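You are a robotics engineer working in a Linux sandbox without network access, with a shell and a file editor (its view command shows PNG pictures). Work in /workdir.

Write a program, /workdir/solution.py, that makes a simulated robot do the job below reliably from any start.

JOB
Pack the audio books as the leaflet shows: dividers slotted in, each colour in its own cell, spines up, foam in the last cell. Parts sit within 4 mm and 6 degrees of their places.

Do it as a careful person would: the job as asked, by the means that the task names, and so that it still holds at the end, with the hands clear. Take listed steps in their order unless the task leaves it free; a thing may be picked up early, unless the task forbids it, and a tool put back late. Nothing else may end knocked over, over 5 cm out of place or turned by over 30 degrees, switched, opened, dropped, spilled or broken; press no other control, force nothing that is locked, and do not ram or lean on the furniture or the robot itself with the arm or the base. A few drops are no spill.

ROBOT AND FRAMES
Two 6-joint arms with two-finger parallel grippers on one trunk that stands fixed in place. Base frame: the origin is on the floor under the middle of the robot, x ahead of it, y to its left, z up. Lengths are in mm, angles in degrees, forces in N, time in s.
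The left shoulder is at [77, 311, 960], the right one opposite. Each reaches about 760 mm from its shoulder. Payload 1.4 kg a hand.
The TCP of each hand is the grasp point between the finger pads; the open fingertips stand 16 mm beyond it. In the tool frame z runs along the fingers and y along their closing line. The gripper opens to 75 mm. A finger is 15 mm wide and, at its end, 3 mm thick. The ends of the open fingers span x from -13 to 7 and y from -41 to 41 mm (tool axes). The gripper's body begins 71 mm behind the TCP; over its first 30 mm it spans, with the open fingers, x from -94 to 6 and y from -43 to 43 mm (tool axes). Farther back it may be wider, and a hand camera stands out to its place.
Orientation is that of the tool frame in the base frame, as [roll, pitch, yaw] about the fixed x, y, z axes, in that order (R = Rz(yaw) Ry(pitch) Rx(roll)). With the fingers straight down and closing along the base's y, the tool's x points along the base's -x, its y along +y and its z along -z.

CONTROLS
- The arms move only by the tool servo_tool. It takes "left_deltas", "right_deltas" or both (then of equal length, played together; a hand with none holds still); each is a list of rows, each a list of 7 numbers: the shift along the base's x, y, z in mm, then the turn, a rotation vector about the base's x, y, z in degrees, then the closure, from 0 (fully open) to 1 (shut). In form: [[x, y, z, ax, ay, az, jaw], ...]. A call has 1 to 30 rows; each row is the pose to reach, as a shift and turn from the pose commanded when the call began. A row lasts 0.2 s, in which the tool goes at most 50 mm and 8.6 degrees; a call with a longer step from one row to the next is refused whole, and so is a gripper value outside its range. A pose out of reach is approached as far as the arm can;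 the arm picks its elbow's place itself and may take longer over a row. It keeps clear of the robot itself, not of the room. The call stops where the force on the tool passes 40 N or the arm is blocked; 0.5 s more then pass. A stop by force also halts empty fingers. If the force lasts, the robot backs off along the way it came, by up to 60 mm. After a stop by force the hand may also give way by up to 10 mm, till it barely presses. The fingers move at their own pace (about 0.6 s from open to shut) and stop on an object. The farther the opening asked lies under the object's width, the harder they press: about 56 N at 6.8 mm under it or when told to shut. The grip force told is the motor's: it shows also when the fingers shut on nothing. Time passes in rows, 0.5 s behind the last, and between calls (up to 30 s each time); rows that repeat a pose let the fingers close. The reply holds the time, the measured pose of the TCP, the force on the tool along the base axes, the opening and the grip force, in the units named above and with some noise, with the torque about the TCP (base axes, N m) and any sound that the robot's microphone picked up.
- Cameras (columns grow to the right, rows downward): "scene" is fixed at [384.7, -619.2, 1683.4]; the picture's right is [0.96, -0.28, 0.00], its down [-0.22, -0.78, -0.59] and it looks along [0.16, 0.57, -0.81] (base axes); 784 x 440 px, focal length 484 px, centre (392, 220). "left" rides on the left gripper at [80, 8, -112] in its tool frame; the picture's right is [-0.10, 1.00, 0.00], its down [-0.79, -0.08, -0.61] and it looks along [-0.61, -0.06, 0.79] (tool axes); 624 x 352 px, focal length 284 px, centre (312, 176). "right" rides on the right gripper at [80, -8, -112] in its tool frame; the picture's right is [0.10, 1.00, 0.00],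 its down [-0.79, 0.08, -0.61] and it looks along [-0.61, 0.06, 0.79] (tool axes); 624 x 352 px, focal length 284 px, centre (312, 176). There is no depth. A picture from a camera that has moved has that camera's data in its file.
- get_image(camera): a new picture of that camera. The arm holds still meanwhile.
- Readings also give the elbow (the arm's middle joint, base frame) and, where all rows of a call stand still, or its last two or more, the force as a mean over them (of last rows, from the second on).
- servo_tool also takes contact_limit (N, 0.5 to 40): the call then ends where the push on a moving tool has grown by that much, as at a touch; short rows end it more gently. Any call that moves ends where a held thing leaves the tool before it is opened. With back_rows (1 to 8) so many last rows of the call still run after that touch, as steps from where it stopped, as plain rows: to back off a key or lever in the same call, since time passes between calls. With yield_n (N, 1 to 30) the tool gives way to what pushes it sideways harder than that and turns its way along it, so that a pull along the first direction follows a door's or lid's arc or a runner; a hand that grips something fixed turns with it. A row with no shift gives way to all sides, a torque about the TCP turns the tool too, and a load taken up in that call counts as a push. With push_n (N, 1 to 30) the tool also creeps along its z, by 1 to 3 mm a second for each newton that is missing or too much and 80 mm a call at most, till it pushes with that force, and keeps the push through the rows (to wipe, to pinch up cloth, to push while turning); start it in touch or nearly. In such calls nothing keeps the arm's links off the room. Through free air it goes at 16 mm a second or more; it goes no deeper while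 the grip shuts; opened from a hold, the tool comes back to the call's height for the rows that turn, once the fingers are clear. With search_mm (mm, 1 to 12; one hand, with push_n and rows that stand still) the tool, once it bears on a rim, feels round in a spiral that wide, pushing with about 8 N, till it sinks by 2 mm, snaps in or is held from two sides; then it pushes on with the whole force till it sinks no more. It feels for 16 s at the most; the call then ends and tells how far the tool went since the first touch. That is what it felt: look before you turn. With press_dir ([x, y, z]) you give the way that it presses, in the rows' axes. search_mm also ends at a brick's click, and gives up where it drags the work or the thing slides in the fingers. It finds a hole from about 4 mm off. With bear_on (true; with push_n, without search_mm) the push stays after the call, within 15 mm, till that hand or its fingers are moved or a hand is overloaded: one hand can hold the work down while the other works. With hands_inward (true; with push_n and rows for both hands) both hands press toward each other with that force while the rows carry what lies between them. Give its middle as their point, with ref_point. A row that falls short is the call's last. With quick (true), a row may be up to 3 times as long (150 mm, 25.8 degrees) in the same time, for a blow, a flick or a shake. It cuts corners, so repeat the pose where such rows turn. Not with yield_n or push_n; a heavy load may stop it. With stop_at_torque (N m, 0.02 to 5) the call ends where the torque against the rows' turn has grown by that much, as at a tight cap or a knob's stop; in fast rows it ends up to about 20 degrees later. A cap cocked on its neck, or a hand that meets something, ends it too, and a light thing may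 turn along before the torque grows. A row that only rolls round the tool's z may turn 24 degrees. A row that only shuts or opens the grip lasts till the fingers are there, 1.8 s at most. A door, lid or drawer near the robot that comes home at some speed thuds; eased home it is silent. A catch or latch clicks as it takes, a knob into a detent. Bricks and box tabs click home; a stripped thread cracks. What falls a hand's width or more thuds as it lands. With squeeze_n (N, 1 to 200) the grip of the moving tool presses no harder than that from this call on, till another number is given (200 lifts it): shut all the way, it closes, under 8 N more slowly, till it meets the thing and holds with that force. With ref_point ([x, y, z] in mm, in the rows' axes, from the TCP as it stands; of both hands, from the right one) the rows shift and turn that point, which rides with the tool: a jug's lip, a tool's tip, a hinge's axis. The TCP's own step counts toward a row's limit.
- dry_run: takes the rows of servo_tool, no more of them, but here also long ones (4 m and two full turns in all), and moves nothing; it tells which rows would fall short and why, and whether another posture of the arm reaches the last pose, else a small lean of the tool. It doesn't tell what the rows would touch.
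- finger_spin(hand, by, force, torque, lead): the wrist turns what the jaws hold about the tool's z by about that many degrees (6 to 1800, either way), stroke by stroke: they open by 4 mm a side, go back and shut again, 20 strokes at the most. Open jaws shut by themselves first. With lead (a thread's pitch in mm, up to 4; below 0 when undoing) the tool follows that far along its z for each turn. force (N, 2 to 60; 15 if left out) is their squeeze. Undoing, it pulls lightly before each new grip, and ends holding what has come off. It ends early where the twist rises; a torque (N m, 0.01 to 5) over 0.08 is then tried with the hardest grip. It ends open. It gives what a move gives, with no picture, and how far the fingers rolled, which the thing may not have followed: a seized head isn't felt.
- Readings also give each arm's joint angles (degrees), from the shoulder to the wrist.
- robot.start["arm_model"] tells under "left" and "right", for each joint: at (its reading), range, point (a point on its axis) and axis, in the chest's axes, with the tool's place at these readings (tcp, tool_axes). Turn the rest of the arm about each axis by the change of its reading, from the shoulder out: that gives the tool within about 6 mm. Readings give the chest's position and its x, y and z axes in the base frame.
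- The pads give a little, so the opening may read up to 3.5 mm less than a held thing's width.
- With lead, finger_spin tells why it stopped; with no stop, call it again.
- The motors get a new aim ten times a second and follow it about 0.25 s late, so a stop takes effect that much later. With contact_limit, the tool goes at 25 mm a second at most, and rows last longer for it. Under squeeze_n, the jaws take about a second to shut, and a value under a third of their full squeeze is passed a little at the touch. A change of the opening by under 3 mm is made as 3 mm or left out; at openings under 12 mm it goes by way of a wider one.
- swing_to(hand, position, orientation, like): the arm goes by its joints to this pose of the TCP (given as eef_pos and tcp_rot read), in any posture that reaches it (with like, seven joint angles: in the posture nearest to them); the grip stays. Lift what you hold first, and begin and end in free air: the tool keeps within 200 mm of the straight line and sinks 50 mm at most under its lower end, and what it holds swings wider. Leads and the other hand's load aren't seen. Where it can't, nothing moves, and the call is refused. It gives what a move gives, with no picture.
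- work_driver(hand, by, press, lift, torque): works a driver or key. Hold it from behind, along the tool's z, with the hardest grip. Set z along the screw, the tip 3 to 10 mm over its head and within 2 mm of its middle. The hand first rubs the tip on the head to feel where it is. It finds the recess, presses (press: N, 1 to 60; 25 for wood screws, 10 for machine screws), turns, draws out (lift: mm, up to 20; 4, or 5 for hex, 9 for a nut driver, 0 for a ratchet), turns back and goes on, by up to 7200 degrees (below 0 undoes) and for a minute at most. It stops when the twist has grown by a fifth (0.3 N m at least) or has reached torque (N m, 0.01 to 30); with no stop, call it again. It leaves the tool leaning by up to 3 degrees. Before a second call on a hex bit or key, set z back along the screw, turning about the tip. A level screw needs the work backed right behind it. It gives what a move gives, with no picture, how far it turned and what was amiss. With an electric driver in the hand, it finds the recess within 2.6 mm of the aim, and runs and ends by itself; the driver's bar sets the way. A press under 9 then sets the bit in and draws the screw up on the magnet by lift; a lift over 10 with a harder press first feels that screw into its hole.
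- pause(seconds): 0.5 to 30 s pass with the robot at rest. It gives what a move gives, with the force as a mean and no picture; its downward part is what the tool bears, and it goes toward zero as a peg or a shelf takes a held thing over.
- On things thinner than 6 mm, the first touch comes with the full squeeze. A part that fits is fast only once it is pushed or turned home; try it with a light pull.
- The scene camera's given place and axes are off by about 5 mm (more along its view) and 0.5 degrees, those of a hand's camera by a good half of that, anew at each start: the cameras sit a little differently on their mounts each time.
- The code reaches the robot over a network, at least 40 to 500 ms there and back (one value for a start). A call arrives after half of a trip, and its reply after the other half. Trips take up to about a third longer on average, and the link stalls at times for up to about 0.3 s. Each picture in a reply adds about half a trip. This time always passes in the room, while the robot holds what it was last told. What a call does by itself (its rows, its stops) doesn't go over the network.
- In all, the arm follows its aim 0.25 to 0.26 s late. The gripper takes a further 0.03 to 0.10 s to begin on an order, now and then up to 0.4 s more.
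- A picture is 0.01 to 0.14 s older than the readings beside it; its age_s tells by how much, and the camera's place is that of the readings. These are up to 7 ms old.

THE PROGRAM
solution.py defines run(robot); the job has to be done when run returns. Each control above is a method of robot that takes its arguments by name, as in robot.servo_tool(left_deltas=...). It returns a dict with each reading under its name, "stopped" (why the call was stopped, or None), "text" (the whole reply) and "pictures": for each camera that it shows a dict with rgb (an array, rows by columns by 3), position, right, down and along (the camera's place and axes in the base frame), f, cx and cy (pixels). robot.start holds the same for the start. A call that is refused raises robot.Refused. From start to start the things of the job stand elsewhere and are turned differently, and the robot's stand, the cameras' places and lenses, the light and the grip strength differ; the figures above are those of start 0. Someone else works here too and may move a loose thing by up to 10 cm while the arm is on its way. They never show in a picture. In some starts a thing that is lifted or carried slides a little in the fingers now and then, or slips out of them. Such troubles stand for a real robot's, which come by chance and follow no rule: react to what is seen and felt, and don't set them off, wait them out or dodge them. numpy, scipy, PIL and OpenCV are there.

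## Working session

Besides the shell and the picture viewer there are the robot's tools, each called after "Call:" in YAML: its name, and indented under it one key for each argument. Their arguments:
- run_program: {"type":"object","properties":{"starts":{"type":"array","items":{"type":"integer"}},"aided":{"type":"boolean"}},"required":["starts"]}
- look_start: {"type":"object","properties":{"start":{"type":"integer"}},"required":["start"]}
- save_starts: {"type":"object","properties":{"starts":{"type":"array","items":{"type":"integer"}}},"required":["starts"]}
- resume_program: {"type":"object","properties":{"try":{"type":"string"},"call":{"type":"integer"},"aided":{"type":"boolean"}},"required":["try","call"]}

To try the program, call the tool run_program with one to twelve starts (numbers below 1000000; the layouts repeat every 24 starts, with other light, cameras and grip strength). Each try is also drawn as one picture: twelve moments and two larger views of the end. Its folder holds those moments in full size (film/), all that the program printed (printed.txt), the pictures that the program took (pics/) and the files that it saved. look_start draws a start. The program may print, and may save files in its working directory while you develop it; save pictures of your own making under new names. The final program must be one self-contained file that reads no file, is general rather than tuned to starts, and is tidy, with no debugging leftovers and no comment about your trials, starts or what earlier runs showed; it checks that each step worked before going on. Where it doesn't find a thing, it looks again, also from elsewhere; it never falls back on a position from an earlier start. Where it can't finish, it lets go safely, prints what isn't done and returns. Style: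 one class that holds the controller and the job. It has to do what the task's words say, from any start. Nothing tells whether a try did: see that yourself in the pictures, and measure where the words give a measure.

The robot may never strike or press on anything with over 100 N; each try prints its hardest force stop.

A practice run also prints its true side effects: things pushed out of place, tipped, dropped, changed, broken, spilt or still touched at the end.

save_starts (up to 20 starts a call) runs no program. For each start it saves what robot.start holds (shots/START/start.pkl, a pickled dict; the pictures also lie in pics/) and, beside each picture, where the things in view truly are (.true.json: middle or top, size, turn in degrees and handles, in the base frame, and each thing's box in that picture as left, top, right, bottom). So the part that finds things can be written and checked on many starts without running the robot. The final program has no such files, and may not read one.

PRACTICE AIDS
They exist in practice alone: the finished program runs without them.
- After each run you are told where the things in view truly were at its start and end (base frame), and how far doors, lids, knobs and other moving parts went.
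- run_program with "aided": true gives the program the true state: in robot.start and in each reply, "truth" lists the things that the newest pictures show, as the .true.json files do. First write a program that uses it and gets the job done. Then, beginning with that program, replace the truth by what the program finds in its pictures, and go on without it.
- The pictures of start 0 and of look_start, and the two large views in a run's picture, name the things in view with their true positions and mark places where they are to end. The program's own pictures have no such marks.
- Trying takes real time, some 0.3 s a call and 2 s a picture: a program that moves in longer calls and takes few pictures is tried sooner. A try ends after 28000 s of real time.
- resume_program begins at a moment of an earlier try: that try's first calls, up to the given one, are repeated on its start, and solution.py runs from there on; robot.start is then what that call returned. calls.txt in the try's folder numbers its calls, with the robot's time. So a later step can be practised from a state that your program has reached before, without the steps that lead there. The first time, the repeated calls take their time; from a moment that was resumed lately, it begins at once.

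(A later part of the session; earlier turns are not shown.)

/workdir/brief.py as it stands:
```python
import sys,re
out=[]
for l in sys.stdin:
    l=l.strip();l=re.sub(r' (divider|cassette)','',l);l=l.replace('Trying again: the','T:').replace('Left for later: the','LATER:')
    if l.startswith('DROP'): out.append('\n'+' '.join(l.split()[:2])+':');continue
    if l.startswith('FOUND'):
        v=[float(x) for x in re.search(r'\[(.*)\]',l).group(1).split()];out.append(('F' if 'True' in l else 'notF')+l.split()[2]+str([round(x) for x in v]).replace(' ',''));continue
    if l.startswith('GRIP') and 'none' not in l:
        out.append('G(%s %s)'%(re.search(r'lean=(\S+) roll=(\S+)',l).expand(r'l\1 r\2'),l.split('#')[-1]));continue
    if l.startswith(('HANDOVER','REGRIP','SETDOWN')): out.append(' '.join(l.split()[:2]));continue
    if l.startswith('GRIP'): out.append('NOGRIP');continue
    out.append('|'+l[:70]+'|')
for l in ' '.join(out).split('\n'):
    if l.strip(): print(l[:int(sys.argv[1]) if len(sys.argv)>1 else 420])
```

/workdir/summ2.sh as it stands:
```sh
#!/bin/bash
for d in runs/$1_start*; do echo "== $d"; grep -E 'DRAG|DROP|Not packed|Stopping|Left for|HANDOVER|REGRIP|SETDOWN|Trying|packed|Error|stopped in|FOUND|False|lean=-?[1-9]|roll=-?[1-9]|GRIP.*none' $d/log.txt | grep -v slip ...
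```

Call:
run_program:
  starts: [240,241,242,243,244,245,246,247,248,249,250,251]
  aided: true

```text
start 240: the program ran to its end; ended at 1210 s after 555 calls; force stops 0; side effects: none; picture: runs/034_start240/film.png
truly, at the start (base frame, mm): cassette box middle [622.0, 27.0, 768.0], turned -96.0 degrees; comb divider middle [445.0, 392.0, 770.0], turned 0.0 degrees; cross divider middle [445.0, 432.0, 770.0], turned 0.0 degrees; cross divider middle [445.0, -332.0, 770.0], turned 0.0 degrees; cross divider middle [445.0, -372.0, 770.0], turned 0.0 degrees; boxed cassette middle [379.0, -205.0, 781.0], turned -90.0 degrees; boxed cassette middle [511.0, 345.0, 781.0], turned -90.0 degrees; boxed cassette middle [511.0, -285.0, 781.0], turned -90.0 degrees; boxed cassette middle [511.0, 305.0, 781.0], turned -90.0 degrees; boxed cassette middle [379.0, -245.0, 781.0], turned -90.0 degrees; boxed cassette middle [379.0, 345.0, 781.0], turned -90.0 degrees; boxed cassette middle [379.0, -285.0, 781.0], turned -90.0 degrees; boxed cassette middle [511.0, 265.0, 781.0], turned -90.0 degrees; boxed cassette middle [379.0, 305.0, 781.0], turned -90.0 degrees; boxed cassette middle [511.0, -205.0, 781.0], turned -90.0 degrees; boxed cassette middle [379.0, -165.0, 781.0], turned -90.0 degrees
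truly, at the end (base frame, mm): cassette box middle [411.0, -1.0, 768.0], turned -89.0 degrees; comb divider middle [413.0, -1.0, 773.0], turned -89.0 degrees; cross divider middle [411.0, 39.0, 773.0], turned 1.0 degrees; cross divider middle [413.0, -2.0, 773.0], turned 1.0 degrees; cross divider middle [413.0, -43.0, 773.0], turned 1.0 degrees; boxed cassette middle [470.0, 67.0, 784.0], turned -89.0 degrees; boxed cassette middle [470.0, 50.0, 784.0], turned -89.0 degrees; boxed cassette middle [470.0, 28.0, 784.0], turned -90.0 degrees; boxed cassette middle [470.0, 10.0, 784.0], turned -89.0 degrees; boxed cassette middle [471.0, -12.0, 784.0], turned -89.0 degrees; boxed cassette middle [470.0, -31.0, 784.0], turned -89.0 degrees; boxed cassette middle [472.0, -54.0, 784.0], turned -89.0 degrees; boxed cassette middle [470.0, -71.0, 784.0], turned -89.0 degrees; boxed cassette middle [355.0, 52.0, 784.0], turned -89.0 degrees; boxed cassette middle [354.0, 69.0, 784.0], turned -89.0 degrees; boxed cassette middle [355.0, 7.0, 784.0], turned -89.0 degrees

start 241: the program ran to its end; ended at 1383 s after 582 calls; force stops 0; side effects: none; picture: runs/034_start241/film.png
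truly, at the start (base frame, mm): cassette box middle [697.0, -3.0, 768.0], turned 92.0 degrees; comb divider middle [495.0, 392.0, 770.0], turned 0.0 degrees; cross divider middle [495.0, 432.0, 770.0], turned 0.0 degrees; cross divider middle [495.0, -332.0, 770.0], turned 0.0 degrees; cross divider middle [495.0, -372.0, 770.0], turned 0.0 degrees; boxed cassette middle [429.0, -205.0, 781.0], turned -90.0 degrees; boxed cassette middle [561.0, 345.0, 781.0], turned -90.0 degrees; boxed cassette middle [561.0, -285.0, 781.0], turned -90.0 degrees; boxed cassette middle [561.0, 305.0, 781.0], turned -90.0 degrees; boxed cassette middle [429.0, -245.0, 781.0], turned -90.0 degrees; boxed cassette middle [429.0, 345.0, 781.0], turned -90.0 degrees; boxed cassette middle [429.0, -285.0, 781.0], turned -90.0 degrees; boxed cassette middle [561.0, 265.0, 781.0], turned -90.0 degrees; boxed cassette middle [429.0, 305.0, 781.0], turned -90.0 degrees; boxed cassette middle [561.0, -205.0, 781.0], turned -90.0 degrees; boxed cassette middle [429.0, -165.0, 781.0], turned -90.0 degrees
truly, at the end (base frame, mm): cassette box middle [456.0, -11.0, 768.0], turned 91.0 degrees; comb divider middle [455.0, -10.0, 773.0], turned -89.0 degrees; boxed cassette middle [398.0, -83.0, 784.0], turned -89.0 degrees; boxed cassette middle [398.0, -63.0, 784.0], turned -89.0 degrees; boxed cassette middle [398.0, -40.0, 784.0], turned -89.0 degrees; boxed cassette middle [397.0, -21.0, 784.0], turned -89.0 degrees; boxed cassette middle [396.0, 1.0, 784.0], turned -89.0 degrees; boxed cassette middle [396.0, 20.0, 784.0], turned -89.0 degrees; boxed cassette middle [396.0, 41.0, 784.0], turned -89.0 degrees; boxed cassette middle [395.0, 58.0, 784.0], turned -89.0 degrees; boxed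 cassette middle [516.0, -60.0, 784.0], turned -89.0 degrees; boxed cassette middle [515.0, -77.0, 784.0], turned -89.0 degrees; boxed cassette middle [514.0, -19.0, 784.0], turned -89.0 degrees; boxed cassette middle [514.0, -37.0, 784.0], turned -89.0 degrees; boxed cassette middle [511.0, 22.0, 784.0], turned -89.0 degrees; boxed cassette middle [514.0, 3.0, 784.0], turned -89.0 degrees

start 242: the program ran to its end; ended at 1053 s after 557 calls; force stops 0; side effects: none; picture: runs/034_start242/film.png
truly, at the start (base frame, mm): cassette box middle [597.0, 65.0, 768.0], turned -87.0 degrees; comb divider middle [495.0, 441.0, 770.0], turned 0.0 degrees; cross divider middle [495.0, 481.0, 770.0], turned 0.0 degrees; cross divider middle [495.0, -282.0, 770.0], turned 0.0 degrees; cross divider middle [495.0, -322.0, 770.0], turned 0.0 degrees; boxed cassette middle [429.0, -155.0, 781.0], turned -90.0 degrees; boxed cassette middle [561.0, 394.0, 781.0], turned -90.0 degrees; boxed cassette middle [561.0, -235.0, 781.0], turned -90.0 degrees; boxed cassette middle [561.0, 354.0, 781.0], turned -90.0 degrees; boxed cassette middle [429.0, -195.0, 781.0], turned -90.0 degrees; boxed cassette middle [429.0, 394.0, 781.0], turned -90.0 degrees; boxed cassette middle [429.0, -235.0, 781.0], turned -90.0 degrees; boxed cassette middle [561.0, 314.0, 781.0], turned -90.0 degrees; boxed cassette middle [429.0, 354.0, 781.0], turned -90.0 degrees; boxed cassette middle [561.0, -155.0, 781.0], turned -90.0 degrees; boxed cassette middle [429.0, -115.0, 781.0], turned -90.0 degrees
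truly, at the end (base frame, mm): cassette box middle [454.0, 22.0, 768.0], turned -89.0 degrees; comb divider middle [454.0, 22.0, 773.0], turned -88.0 degrees; cross divider middle [455.0, 21.0, 773.0], turned 1.0 degrees; cross divider middle [455.0, -20.0, 773.0], turned 1.0 degrees; boxed cassette middle [511.0, 95.0, 784.0], turned -89.0 degrees; boxed cassette middle [512.0, 76.0, 784.0], turned -89.0 degrees; boxed cassette middle [511.0, 51.0, 784.0], turned -89.0 degrees; boxed cassette middle [513.0, 33.0, 784.0], turned -89.0 degrees; boxed cassette middle [513.0, 10.0, 784.0], turned -88.0 degrees; boxed cassette middle [514.0, -8.0, 784.0], turned -89.0 degrees; boxed cassette middle [513.0, -30.0, 784.0], turned -89.0 degrees; boxed cassette middle [515.0, -47.0, 784.0], turned -89.0 degrees; boxed cassette middle [395.0, 72.0, 784.0], turned -89.0 degrees; boxed cassette middle [394.0, 91.0, 784.0], turned -88.0 degrees; boxed cassette middle [396.0, 31.0, 784.0], turned -89.0 degrees; boxed cassette middle [396.0, 50.0, 784.0], turned -89.0 degrees

start 243: the program ran to its end; ended at 1837 s after 732 calls; force stops 0; side effects: none; picture: runs/034_start243/film.png
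truly, at the start (base frame, mm): cassette box middle [623.0, 49.0, 768.0], turned -101.0 degrees; comb divider middle [495.0, 392.0, 770.0], turned 0.0 degrees; cross divider middle [495.0, 432.0, 770.0], turned 0.0 degrees; cross divider middle [495.0, -332.0, 770.0], turned 0.0 degrees; cross divider middle [495.0, -372.0, 770.0], turned 0.0 degrees; boxed cassette middle [429.0, -205.0, 781.0], turned -90.0 degrees; boxed cassette middle [561.0, 345.0, 781.0], turned -90.0 degrees; boxed cassette middle [561.0, -285.0, 781.0], turned -90.0 degrees; boxed cassette middle [561.0, 305.0, 781.0], turned -90.0 degrees; boxed cassette middle [429.0, -245.0, 781.0], turned -90.0 degrees; boxed cassette middle [429.0, 345.0, 781.0], turned -90.0 degrees; boxed cassette middle [429.0, -285.0, 781.0], turned -90.0 degrees; boxed cassette middle [561.0, 265.0, 781.0], turned -90.0 degrees; boxed cassette middle [429.0, 305.0, 781.0], turned -90.0 degrees; boxed cassette middle [561.0, -205.0, 781.0], turned -90.0 degrees; boxed cassette middle [429.0, -165.0, 781.0], turned -90.0 degrees
truly, at the end (base frame, mm): cassette box middle [449.0, 12.0, 768.0], turned -90.0 degrees; comb divider middle [450.0, 11.0, 773.0], turned -90.0 degrees; boxed cassette middle [506.0, 82.0, 784.0], turned -89.0 degrees; boxed cassette middle [508.0, 64.0, 784.0], turned -90.0 degrees; boxed cassette middle [506.0, 41.0, 784.0], turned -90.0 degrees; boxed cassette middle [506.0, 23.0, 784.0], turned -90.0 degrees; boxed cassette middle [506.0, 0.0, 784.0], turned -89.0 degrees; boxed cassette middle [508.0, -19.0, 784.0], turned -89.0 degrees; boxed cassette middle [507.0, -40.0, 784.0], turned -90.0 degrees; boxed cassette middle [506.0, -58.0, 784.0], turned -90.0 degrees; boxed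 cassette middle [393.0, 63.0, 784.0], turned -90.0 degrees; boxed cassette middle [390.0, 82.0, 784.0], turned -90.0 degrees; boxed cassette middle [391.0, 23.0, 784.0], turned -90.0 degrees; boxed cassette middle [391.0, 42.0, 784.0], turned -90.0 degrees; boxed cassette middle [394.0, -19.0, 784.0], turned -90.0 degrees; boxed cassette middle [392.0, 2.0, 784.0], turned -90.0 degrees

start 244: the program ran to its end; ended at 1180 s after 573 calls; force stops 0; side effects: none; picture: runs/034_start244/film.png
truly, at the start (base frame, mm): cassette box middle [619.0, 57.0, 768.0], turned -78.0 degrees; comb divider middle [445.0, 442.0, 770.0], turned 0.0 degrees; cross divider middle [445.0, 482.0, 770.0], turned 0.0 degrees; cross divider middle [445.0, -282.0, 770.0], turned 0.0 degrees; cross divider middle [445.0, -322.0, 770.0], turned 0.0 degrees; boxed cassette middle [379.0, -155.0, 781.0], turned -90.0 degrees; boxed cassette middle [511.0, 395.0, 781.0], turned -90.0 degrees; boxed cassette middle [511.0, -235.0, 781.0], turned -90.0 degrees; boxed cassette middle [511.0, 355.0, 781.0], turned -90.0 degrees; boxed cassette middle [379.0, -195.0, 781.0], turned -90.0 degrees; boxed cassette middle [379.0, 395.0, 781.0], turned -90.0 degrees; boxed cassette middle [379.0, -235.0, 781.0], turned -90.0 degrees; boxed cassette middle [511.0, 315.0, 781.0], turned -90.0 degrees; boxed cassette middle [379.0, 355.0, 781.0], turned -90.0 degrees; boxed cassette middle [511.0, -155.0, 781.0], turned -90.0 degrees; boxed cassette middle [379.0, -115.0, 781.0], turned -90.0 degrees
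truly, at the end (base frame, mm): cassette box middle [408.0, 23.0, 768.0], turned -88.0 degrees; comb divider middle [410.0, 23.0, 773.0], turned -88.0 degrees; cross divider middle [408.0, 64.0, 773.0], turned 2.0 degrees; cross divider middle [409.0, 23.0, 773.0], turned 2.0 degrees; cross divider middle [409.0, -18.0, 773.0], turned 2.0 degrees; boxed cassette middle [464.0, 94.0, 784.0], turned -88.0 degrees; boxed cassette middle [464.0, 76.0, 784.0], turned -88.0 degrees; boxed cassette middle [466.0, 54.0, 784.0], turned -88.0 degrees; boxed cassette middle [467.0, 35.0, 784.0], turned -88.0 degrees; boxed cassette middle [467.0, 14.0, 784.0], turned -88.0 degrees; boxed cassette middle [468.0, -6.0, 784.0], turned -88.0 degrees; boxed cassette middle [467.0, -28.0, 784.0], turned -89.0 degrees; boxed cassette middle [470.0, -46.0, 784.0], turned -88.0 degrees; boxed cassette middle [351.0, 75.0, 784.0], turned -88.0 degrees; boxed cassette middle [348.0, 92.0, 784.0], turned -88.0 degrees; boxed cassette middle [351.0, 31.0, 784.0], turned -88.0 degrees

start 245: the program ran to its end; ended at 1070 s after 588 calls; force stops 0; side effects: none; picture: runs/034_start245/film.png
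truly, at the start (base frame, mm): cassette box middle [635.0, 63.0, 768.0], turned -108.0 degrees; comb divider middle [495.0, 442.0, 770.0], turned 0.0 degrees; cross divider middle [495.0, 482.0, 770.0], turned 0.0 degrees; cross divider middle [495.0, -282.0, 770.0], turned 0.0 degrees; cross divider middle [495.0, -322.0, 770.0], turned 0.0 degrees; boxed cassette middle [429.0, -155.0, 781.0], turned -90.0 degrees; boxed cassette middle [561.0, 395.0, 781.0], turned -90.0 degrees; boxed cassette middle [561.0, -235.0, 781.0], turned -90.0 degrees; boxed cassette middle [561.0, 355.0, 781.0], turned -90.0 degrees; boxed cassette middle [429.0, -195.0, 781.0], turned -90.0 degrees; boxed cassette middle [429.0, 395.0, 781.0], turned -90.0 degrees; boxed cassette middle [429.0, -235.0, 781.0], turned -90.0 degrees; boxed cassette middle [561.0, 315.0, 781.0], turned -90.0 degrees; boxed cassette middle [429.0, 355.0, 781.0], turned -90.0 degrees; boxed cassette middle [561.0, -155.0, 781.0], turned -90.0 degrees; boxed cassette middle [429.0, -115.0, 781.0], turned -90.0 degrees
truly, at the end (base frame, mm): cassette box middle [450.0, 22.0, 768.0], turned -89.0 degrees; comb divider middle [451.0, 22.0, 773.0], turned -90.0 degrees; cross divider middle [450.0, 62.0, 773.0], turned 1.0 degrees; cross divider middle [449.0, 22.0, 773.0], turned 1.0 degrees; cross divider middle [451.0, -20.0, 773.0], turned 1.0 degrees; boxed cassette middle [508.0, 93.0, 784.0], turned -89.0 degrees; boxed cassette middle [509.0, 75.0, 784.0], turned -89.0 degrees; boxed cassette middle [507.0, 50.0, 784.0], turned -89.0 degrees; boxed cassette middle [507.0, 33.0, 784.0], turned -89.0 degrees; boxed cassette middle [507.0, 12.0, 784.0], turned -89.0 degrees; boxed cassette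 middle [507.0, -5.0, 784.0], turned -89.0 degrees; boxed cassette middle [510.0, -31.0, 784.0], turned -89.0 degrees; boxed cassette middle [507.0, -48.0, 784.0], turned -89.0 degrees; boxed cassette middle [394.0, 75.0, 784.0], turned -89.0 degrees; boxed cassette middle [392.0, 92.0, 784.0], turned -89.0 degrees; boxed cassette middle [394.0, 33.0, 784.0], turned -90.0 degrees

start 246: the program ran to its end; ended at 1006 s after 541 calls; force stops 0; side effects: none; picture: runs/034_start246/film.png
truly, at the start (base frame, mm): cassette box middle [598.0, 40.0, 768.0], turned -106.0 degrees; comb divider middle [395.0, 392.0, 770.0], turned 0.0 degrees; cross divider middle [395.0, 432.0, 770.0], turned 0.0 degrees; cross divider middle [395.0, -332.0, 770.0], turned 0.0 degrees; cross divider middle [395.0, -372.0, 770.0], turned 0.0 degrees; boxed cassette middle [329.0, -205.0, 781.0], turned -90.0 degrees; boxed cassette middle [461.0, 345.0, 781.0], turned -90.0 degrees; boxed cassette middle [461.0, -285.0, 781.0], turned -90.0 degrees; boxed cassette middle [461.0, 305.0, 781.0], turned -90.0 degrees; boxed cassette middle [329.0, -245.0, 781.0], turned -90.0 degrees; boxed cassette middle [329.0, 345.0, 781.0], turned -90.0 degrees; boxed cassette middle [329.0, -285.0, 781.0], turned -90.0 degrees; boxed cassette middle [461.0, 265.0, 781.0], turned -90.0 degrees; boxed cassette middle [329.0, 305.0, 781.0], turned -90.0 degrees; boxed cassette middle [461.0, -205.0, 781.0], turned -90.0 degrees; boxed cassette middle [329.0, -165.0, 781.0], turned -90.0 degrees
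truly, at the end (base frame, mm): cassette box middle [413.0, -7.0, 768.0], turned -90.0 degrees; comb divider middle [413.0, -8.0, 773.0], turned -90.0 degrees; cross divider middle [413.0, -7.0, 773.0], turned 0.0 degrees; cross divider middle [414.0, -49.0, 773.0], turned 0.0 degrees; boxed cassette middle [471.0, 63.0, 784.0], turned -90.0 degrees; boxed cassette middle [472.0, 43.0, 784.0], turned -90.0 degrees; boxed cassette middle [471.0, 23.0, 784.0], turned -90.0 degrees; boxed cassette middle [472.0, 3.0, 784.0], turned -90.0 degrees; boxed cassette middle [472.0, -20.0, 784.0], turned -89.0 degrees; boxed cassette middle [470.0, -39.0, 784.0], turned -90.0 degrees; boxed cassette middle [472.0, -59.0, 784.0], turned -90.0 degrees; boxed cassette middle [471.0, -78.0, 784.0], turned -90.0 degrees; boxed cassette middle [356.0, 44.0, 784.0], turned -90.0 degrees; boxed cassette middle [354.0, 63.0, 784.0], turned -90.0 degrees; boxed cassette middle [355.0, 3.0, 784.0], turned -90.0 degrees; boxed cassette middle [356.0, 22.0, 784.0], turned -90.0 degrees

start 247: the program ran to its end; ended at 1535 s after 676 calls; force stops 2, the hardest at 40 N; side effects: none; picture: runs/034_start247/film.png
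truly, at the start (base frame, mm): cassette box middle [646.0, 90.0, 768.0], turned -89.0 degrees; comb divider middle [495.0, 442.0, 770.0], turned 0.0 degrees; cross divider middle [495.0, 482.0, 770.0], turned 0.0 degrees; cross divider middle [495.0, -282.0, 770.0], turned 0.0 degrees; cross divider middle [495.0, -322.0, 770.0], turned 0.0 degrees; boxed cassette middle [429.0, -155.0, 781.0], turned -90.0 degrees; boxed cassette middle [561.0, 395.0, 781.0], turned -90.0 degrees; boxed cassette middle [561.0, -235.0, 781.0], turned -90.0 degrees; boxed cassette middle [561.0, 355.0, 781.0], turned -90.0 degrees; boxed cassette middle [429.0, -195.0, 781.0], turned -90.0 degrees; boxed cassette middle [429.0, 395.0, 781.0], turned -90.0 degrees; boxed cassette middle [429.0, -235.0, 781.0], turned -90.0 degrees; boxed cassette middle [561.0, 315.0, 781.0], turned -90.0 degrees; boxed cassette middle [429.0, 355.0, 781.0], turned -90.0 degrees; boxed cassette middle [561.0, -155.0, 781.0], turned -90.0 degrees; boxed cassette middle [429.0, -115.0, 781.0], turned -90.0 degrees
truly, at the end (base frame, mm): cassette box middle [454.0, 21.0, 768.0], turned -89.0 degrees; comb divider middle [455.0, 21.0, 773.0], turned -89.0 degrees; cross divider middle [456.0, -21.0, 773.0], turned 1.0 degrees; boxed cassette middle [510.0, 92.0, 784.0], turned -89.0 degrees; boxed cassette middle [511.0, 75.0, 784.0], turned -89.0 degrees; boxed cassette middle [511.0, 49.0, 784.0], turned -89.0 degrees; boxed cassette middle [511.0, 32.0, 784.0], turned -89.0 degrees; boxed cassette middle [513.0, 11.0, 784.0], turned -89.0 degrees; boxed cassette middle [512.0, -6.0, 784.0], turned -89.0 degrees; boxed cassette middle [514.0, -30.0, 784.0], turned -89.0 degrees; boxed cassette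 middle [515.0, -49.0, 784.0], turned -89.0 degrees; boxed cassette middle [397.0, 71.0, 784.0], turned -89.0 degrees; boxed cassette middle [394.0, 89.0, 784.0], turned -89.0 degrees; boxed cassette middle [396.0, 30.0, 784.0], turned -89.0 degrees; boxed cassette middle [397.0, 50.0, 784.0], turned -90.0 degrees; boxed cassette middle [398.0, -12.0, 784.0], turned -89.0 degrees

start 248: the program ran to its end; ended at 1289 s after 647 calls; force stops 0; side effects: none; picture: runs/034_start248/film.png
truly, at the start (base frame, mm): cassette box middle [589.0, 17.0, 768.0], turned -97.0 degrees; comb divider middle [395.0, 392.0, 770.0], turned 0.0 degrees; cross divider middle [395.0, 432.0, 770.0], turned 0.0 degrees; cross divider middle [395.0, -332.0, 770.0], turned 0.0 degrees; cross divider middle [395.0, -372.0, 770.0], turned 0.0 degrees; boxed cassette middle [329.0, -205.0, 781.0], turned -90.0 degrees; boxed cassette middle [461.0, 345.0, 781.0], turned -90.0 degrees; boxed cassette middle [461.0, -285.0, 781.0], turned -90.0 degrees; boxed cassette middle [461.0, 305.0, 781.0], turned -90.0 degrees; boxed cassette middle [329.0, -245.0, 781.0], turned -90.0 degrees; boxed cassette middle [329.0, 345.0, 781.0], turned -90.0 degrees; boxed cassette middle [329.0, -285.0, 781.0], turned -90.0 degrees; boxed cassette middle [461.0, 265.0, 781.0], turned -90.0 degrees; boxed cassette middle [329.0, 305.0, 781.0], turned -90.0 degrees; boxed cassette middle [461.0, -205.0, 781.0], turned -90.0 degrees; boxed cassette middle [329.0, -165.0, 781.0], turned -90.0 degrees
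truly, at the end (base frame, mm): cassette box middle [411.0, 1.0, 768.0], turned -89.0 degrees; comb divider middle [413.0, 2.0, 773.0], turned -89.0 degrees; cross divider middle [413.0, -41.0, 773.0], turned 1.0 degrees; boxed cassette middle [467.0, 71.0, 784.0], turned -88.0 degrees; boxed cassette middle [470.0, 53.0, 784.0], turned -89.0 degrees; boxed cassette middle [470.0, 31.0, 784.0], turned -89.0 degrees; boxed cassette middle [470.0, 12.0, 784.0], turned -89.0 degrees; boxed cassette middle [471.0, -10.0, 784.0], turned -89.0 degrees; boxed cassette middle [471.0, -30.0, 784.0], turned -89.0 degrees; boxed cassette middle [471.0, -51.0, 784.0], turned -89.0 degrees; boxed cassette middle [471.0, -69.0, 784.0], turned -89.0 degrees; boxed cassette middle [355.0, 51.0, 784.0], turned -89.0 degrees; boxed cassette middle [353.0, 70.0, 784.0], turned -90.0 degrees; boxed cassette middle [353.0, 10.0, 784.0], turned -89.0 degrees; boxed cassette middle [353.0, 28.0, 784.0], turned -89.0 degrees; boxed cassette middle [355.0, -32.0, 784.0], turned -89.0 degrees

start 249: the program ran to its end; ended at 1110 s after 555 calls; force stops 0; side effects: none; picture: runs/034_start249/film.png
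truly, at the start (base frame, mm): cassette box middle [647.0, 32.0, 768.0], turned 87.0 degrees; comb divider middle [495.0, 392.0, 770.0], turned 0.0 degrees; cross divider middle [495.0, 432.0, 770.0], turned 0.0 degrees; cross divider middle [495.0, -332.0, 770.0], turned 0.0 degrees; cross divider middle [495.0, -372.0, 770.0], turned 0.0 degrees; boxed cassette middle [429.0, -205.0, 781.0], turned -90.0 degrees; boxed cassette middle [561.0, 345.0, 781.0], turned -90.0 degrees; boxed cassette middle [561.0, -285.0, 781.0], turned -90.0 degrees; boxed cassette middle [561.0, 305.0, 781.0], turned -90.0 degrees; boxed cassette middle [429.0, -245.0, 781.0], turned -90.0 degrees; boxed cassette middle [429.0, 345.0, 781.0], turned -90.0 degrees; boxed cassette middle [429.0, -285.0, 781.0], turned -90.0 degrees; boxed cassette middle [561.0, 265.0, 781.0], turned -90.0 degrees; boxed cassette middle [429.0, 305.0, 781.0], turned -90.0 degrees; boxed cassette middle [561.0, -205.0, 781.0], turned -90.0 degrees; boxed cassette middle [429.0, -165.0, 781.0], turned -90.0 degrees
truly, at the end (base frame, mm): cassette box middle [451.0, 10.0, 768.0], turned 90.0 degrees; comb divider middle [450.0, 10.0, 773.0], turned -90.0 degrees; cross divider middle [450.0, 10.0, 773.0], turned 0.0 degrees; cross divider middle [449.0, -32.0, 773.0], turned 0.0 degrees; boxed cassette middle [392.0, -61.0, 784.0], turned -90.0 degrees; boxed cassette middle [391.0, -44.0, 784.0], turned -90.0 degrees; boxed cassette middle [392.0, -19.0, 784.0], turned -90.0 degrees; boxed cassette middle [393.0, 0.0, 784.0], turned -90.0 degrees; boxed cassette middle [393.0, 22.0, 784.0], turned -90.0 degrees; boxed cassette middle [392.0, 40.0, 784.0], turned -90.0 degrees; boxed cassette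 middle [392.0, 63.0, 784.0], turned -90.0 degrees; boxed cassette middle [392.0, 81.0, 784.0], turned -90.0 degrees; boxed cassette middle [508.0, -43.0, 784.0], turned -90.0 degrees; boxed cassette middle [508.0, -61.0, 784.0], turned -90.0 degrees; boxed cassette middle [506.0, -1.0, 784.0], turned -90.0 degrees; boxed cassette middle [507.0, -18.0, 784.0], turned -90.0 degrees

start 250: the program ran to its end; ended at 1251 s after 600 calls; force stops 0; side effects: none; picture: runs/034_start250/film.png
truly, at the start (base frame, mm): cassette box middle [636.0, 51.0, 768.0], turned -91.0 degrees; comb divider middle [495.0, 442.0, 770.0], turned 0.0 degrees; cross divider middle [495.0, 482.0, 770.0], turned 0.0 degrees; cross divider middle [495.0, -282.0, 770.0], turned 0.0 degrees; cross divider middle [495.0, -322.0, 770.0], turned 0.0 degrees; boxed cassette middle [429.0, -155.0, 781.0], turned -90.0 degrees; boxed cassette middle [561.0, 395.0, 781.0], turned -90.0 degrees; boxed cassette middle [561.0, -235.0, 781.0], turned -90.0 degrees; boxed cassette middle [561.0, 355.0, 781.0], turned -90.0 degrees; boxed cassette middle [429.0, -195.0, 781.0], turned -90.0 degrees; boxed cassette middle [429.0, 395.0, 781.0], turned -90.0 degrees; boxed cassette middle [429.0, -235.0, 781.0], turned -90.0 degrees; boxed cassette middle [561.0, 315.0, 781.0], turned -90.0 degrees; boxed cassette middle [429.0, 355.0, 781.0], turned -90.0 degrees; boxed cassette middle [561.0, -155.0, 781.0], turned -90.0 degrees; boxed cassette middle [429.0, -115.0, 781.0], turned -90.0 degrees
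truly, at the end (base frame, mm): cassette box middle [448.0, 21.0, 768.0], turned -89.0 degrees; comb divider middle [449.0, 22.0, 773.0], turned -89.0 degrees; cross divider middle [449.0, 21.0, 773.0], turned 1.0 degrees; cross divider middle [450.0, -20.0, 773.0], turned 1.0 degrees; boxed cassette middle [504.0, 93.0, 784.0], turned -89.0 degrees; boxed cassette middle [507.0, 74.0, 784.0], turned -89.0 degrees; boxed cassette middle [505.0, 53.0, 784.0], turned -89.0 degrees; boxed cassette middle [507.0, 34.0, 784.0], turned -89.0 degrees; boxed cassette middle [505.0, 12.0, 784.0], turned -89.0 degrees; boxed cassette middle [508.0, -9.0, 784.0], turned -89.0 degrees; boxed cassette middle [508.0, -31.0, 784.0], turned -89.0 degrees; boxed cassette middle [508.0, -49.0, 784.0], turned -89.0 degrees; boxed cassette middle [391.0, 73.0, 784.0], turned -90.0 degrees; boxed cassette middle [390.0, 91.0, 784.0], turned -90.0 degrees; boxed cassette middle [391.0, 32.0, 784.0], turned -90.0 degrees; boxed cassette middle [390.0, 50.0, 784.0], turned -90.0 degrees

start 251: the program ran to its end; ended at 1359 s after 623 calls; force stops 0; side effects: none; picture: runs/034_start251/film.png
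truly, at the start (base frame, mm): cassette box middle [597.0, 41.0, 768.0], turned -99.0 degrees; comb divider middle [395.0, 442.0, 770.0], turned 0.0 degrees; cross divider middle [395.0, 482.0, 770.0], turned 0.0 degrees; cross divider middle [395.0, -282.0, 770.0], turned 0.0 degrees; cross divider middle [395.0, -322.0, 770.0], turned 0.0 degrees; boxed cassette middle [329.0, -155.0, 781.0], turned -90.0 degrees; boxed cassette middle [461.0, 395.0, 781.0], turned -90.0 degrees; boxed cassette middle [461.0, -235.0, 781.0], turned -90.0 degrees; boxed cassette middle [461.0, 355.0, 781.0], turned -90.0 degrees; boxed cassette middle [329.0, -195.0, 781.0], turned -90.0 degrees; boxed cassette middle [329.0, 395.0, 781.0], turned -90.0 degrees; boxed cassette middle [329.0, -235.0, 781.0], turned -90.0 degrees; boxed cassette middle [461.0, 315.0, 781.0], turned -90.0 degrees; boxed cassette middle [329.0, 355.0, 781.0], turned -90.0 degrees; boxed cassette middle [461.0, -155.0, 781.0], turned -90.0 degrees; boxed cassette middle [329.0, -115.0, 781.0], turned -90.0 degrees
truly, at the end (base frame, mm): cassette box middle [413.0, 21.0, 768.0], turned -89.0 degrees; comb divider middle [413.0, 20.0, 773.0], turned -88.0 degrees; cross divider middle [413.0, 62.0, 773.0], turned 1.0 degrees; cross divider middle [414.0, -20.0, 773.0], turned 1.0 degrees; boxed cassette middle [469.0, 92.0, 784.0], turned -89.0 degrees; boxed cassette middle [471.0, 75.0, 784.0], turned -89.0 degrees; boxed cassette middle [471.0, 51.0, 784.0], turned -89.0 degrees; boxed cassette middle [470.0, 31.0, 784.0], turned -89.0 degrees; boxed cassette middle [472.0, 9.0, 784.0], turned -89.0 degrees; boxed cassette middle [472.0, -9.0, 784.0], turned -89.0 degrees; boxed cassette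 middle [472.0, -31.0, 784.0], turned -89.0 degrees; boxed cassette middle [473.0, -49.0, 784.0], turned -89.0 degrees; boxed cassette middle [355.0, 71.0, 784.0], turned -89.0 degrees; boxed cassette middle [353.0, 90.0, 784.0], turned -89.0 degrees; boxed cassette middle [355.0, 32.0, 784.0], turned -89.0 degrees; boxed cassette middle [355.0, 49.0, 784.0], turned -89.0 degrees
```

```bash
cd /workdir; ./summ2.sh 034 6 330
```

```text
== runs/034_start240
|T: box isn't where it was| |INSPECT white m=0.91 [ 0.2 -1.2  4.5  2.8 -0.   0.3] False #329| G(l-12 r0 506) |T: foam has slid between the fingers| SETDOWN foam |The box is packed.|
== runs/034_start241
|T: left hand doesn't get to its place| |T: yellow caught on the rim| G(l38 r0 538) |T: fingers missed the foam| F939[754,225,741,0,1,-96] NOGRIP |DRAG False foam to [754.1 225.2 740.9] #559| |LATER: foam can't be gripped where it is| F917[754,225,741,1,1,-96] NOGRIP |DRAG False foam to [754.  225.2 741. ] #566| |LATER: foam can
== runs/034_start242
|The box is packed.|
== runs/034_start243
|!! call 139 307.1 heard: thud | stopped in row 6 (right hand): the hel| F1773[493,-372,762,-87,-4,3] NOGRIP |DRAG True cross to [ 480.3 -418.7  761.8] #151| |T: cross can't be gripped where it is| F1250[489,-384,764,-91,1,0] G(l0 r90 157) HANDOVER cross |!! call 239 571.2 stopped in row 8 (right hand): the held thing left t| F3
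== runs/034_start244
|T: blue has slid between the fingers| SETDOWN blue |!! call 486 988.3 stopped in row 6 (left hand): the held thing left th| F348[381,280,747,1,0,0] |The box is packed.|
== runs/034_start245
|T: cross caught on the rim| |The box is packed.|
== runs/034_start246
|The box is packed.|
== runs/034_start247
|!! call 253 483.4 stopped in row 8 (right hand): the held thing left t| F534[540,-252,745,1,0,-2] G(l38 r0 572) |T: fingers missed the foam| |!! call 584 1133.3 stopped in row 17 (left hand): the force on the too| |T: left hand ran into something| F1092[748,252,740,1,0,-98] G(l-38 r0 592) |T: fingers don't get down to the foam|
== runs/034_start248
|T: cross isn't where it was| F885[397,434,748,-3,0,0] |T: yellow has slid between the fingers| SETDOWN yellow |T: blue has slid between the fingers| SETDOWN blue |!! call 368 727.1 stopped in row 8 (left hand): the held thing left th| F897[451,267,747,0,0,-1] |T: white has slid between the fingers| SETDOWN white |!! call 407 81
== runs/034_start249
|The box is packed.|
== runs/034_start250
G(l38 r0 537) |T: fingers missed the foam| F1129[750,280,740,1,0,-112] G(l-38 r0 552) SETDOWN foam |The box is packed.|
== runs/034_start251
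|!! call 189 405.0 stopped in row 6 (right hand): the held thing left t| F242[320,-163,746,-2,-1,0] |!! call 231 507.4 stopped in row 8 (left hand): the held thing left th| F600[459,353,746,2,-1,1] |!! call 386 850.4 stopped in row 7 (right hand): the held thing left t| F798[326,-242,746,1,0,0] G(l-12 r0 581) |T: foam caught on 
```

```bash
cd /workdir; ls; for s in 240 241 242 243 244 245 246 247 248 249 250 251; do d=$(ls -d runs/034_start$s* 2>/dev/null); echo $s $(grep -E "packed|Stopping|not done|Not done" $d/log.txt $d/printed.txt 2>/dev/null | tail -2 | cut -c1-200); done; wc -l src/*.py
```

```text
an1.py
an2.py
an3.py
brief.py
build.sh
cal0.py
cal1.py
cal2.py
cal3.py
cal4.py
cal5.py
crop.py
e1.py
ed.py
ex10.py
ex2.py
ex3.py
ex4.py
ex5.py
ex6.py
ex7.py
ex8.py
ex9.py
exlib.py
geo0.py
kin.py
mont.py
offl.py
packer.py
pics
plot.py
rect.py
rep.py
runs
shots
sol_keep.py
solution.py
src
src_v1
src_v2
src_v3
src_v4
src_v5
start0
summ.sh
summ2.sh
t1.py
t10.py
t11.py
t12.py
t13.py
t14.py
t15.py
t16.py
t17.py
t18.py
t19.py
t2.py
t20.py
t21.py
t22.py
t23.py
t24.py
t25.py
t26.py
t27.py
t28.py
t3.py
t4.py
t5.py
t6.py
t7.py
t8.py
t9.py
top.py
v
vis.py
240 runs/034_start240/log.txt:The box is packed.
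241 runs/034_start241/log.txt:Stopping: a step of the leaflet can't be finished runs/034_start241/log.txt:Not packed: foam
242 runs/034_start242/log.txt:The box is packed.
243 runs/034_start243/log.txt:The box is packed.
244 runs/034_start244/log.txt:The box is packed.
245 runs/034_start245/log.txt:The box is packed.
246 runs/034_start246/log.txt:The box is packed.
247 runs/034_start247/log.txt:Stopping: a step of the leaflet can't be finished runs/034_start247/log.txt:Not packed: foam
248 runs/034_start248/log.txt:The box is packed.
249 runs/034_start249/log.txt:The box is packed.
250 runs/034_start250/log.txt:The box is packed.
251 runs/034_start251/log.txt:The box is packed.
   378 src/a_head.py
   439 src/b_core.py
   196 src/c_survey.py
   163 src/c_tsearch.py
   248 src/d_move.py
   104 src/e_box.py
   357 src/f_take.py
   155 src/g_put.py
   118 src/h_job.py
    79 src/z_dev.py
  2237 total
```

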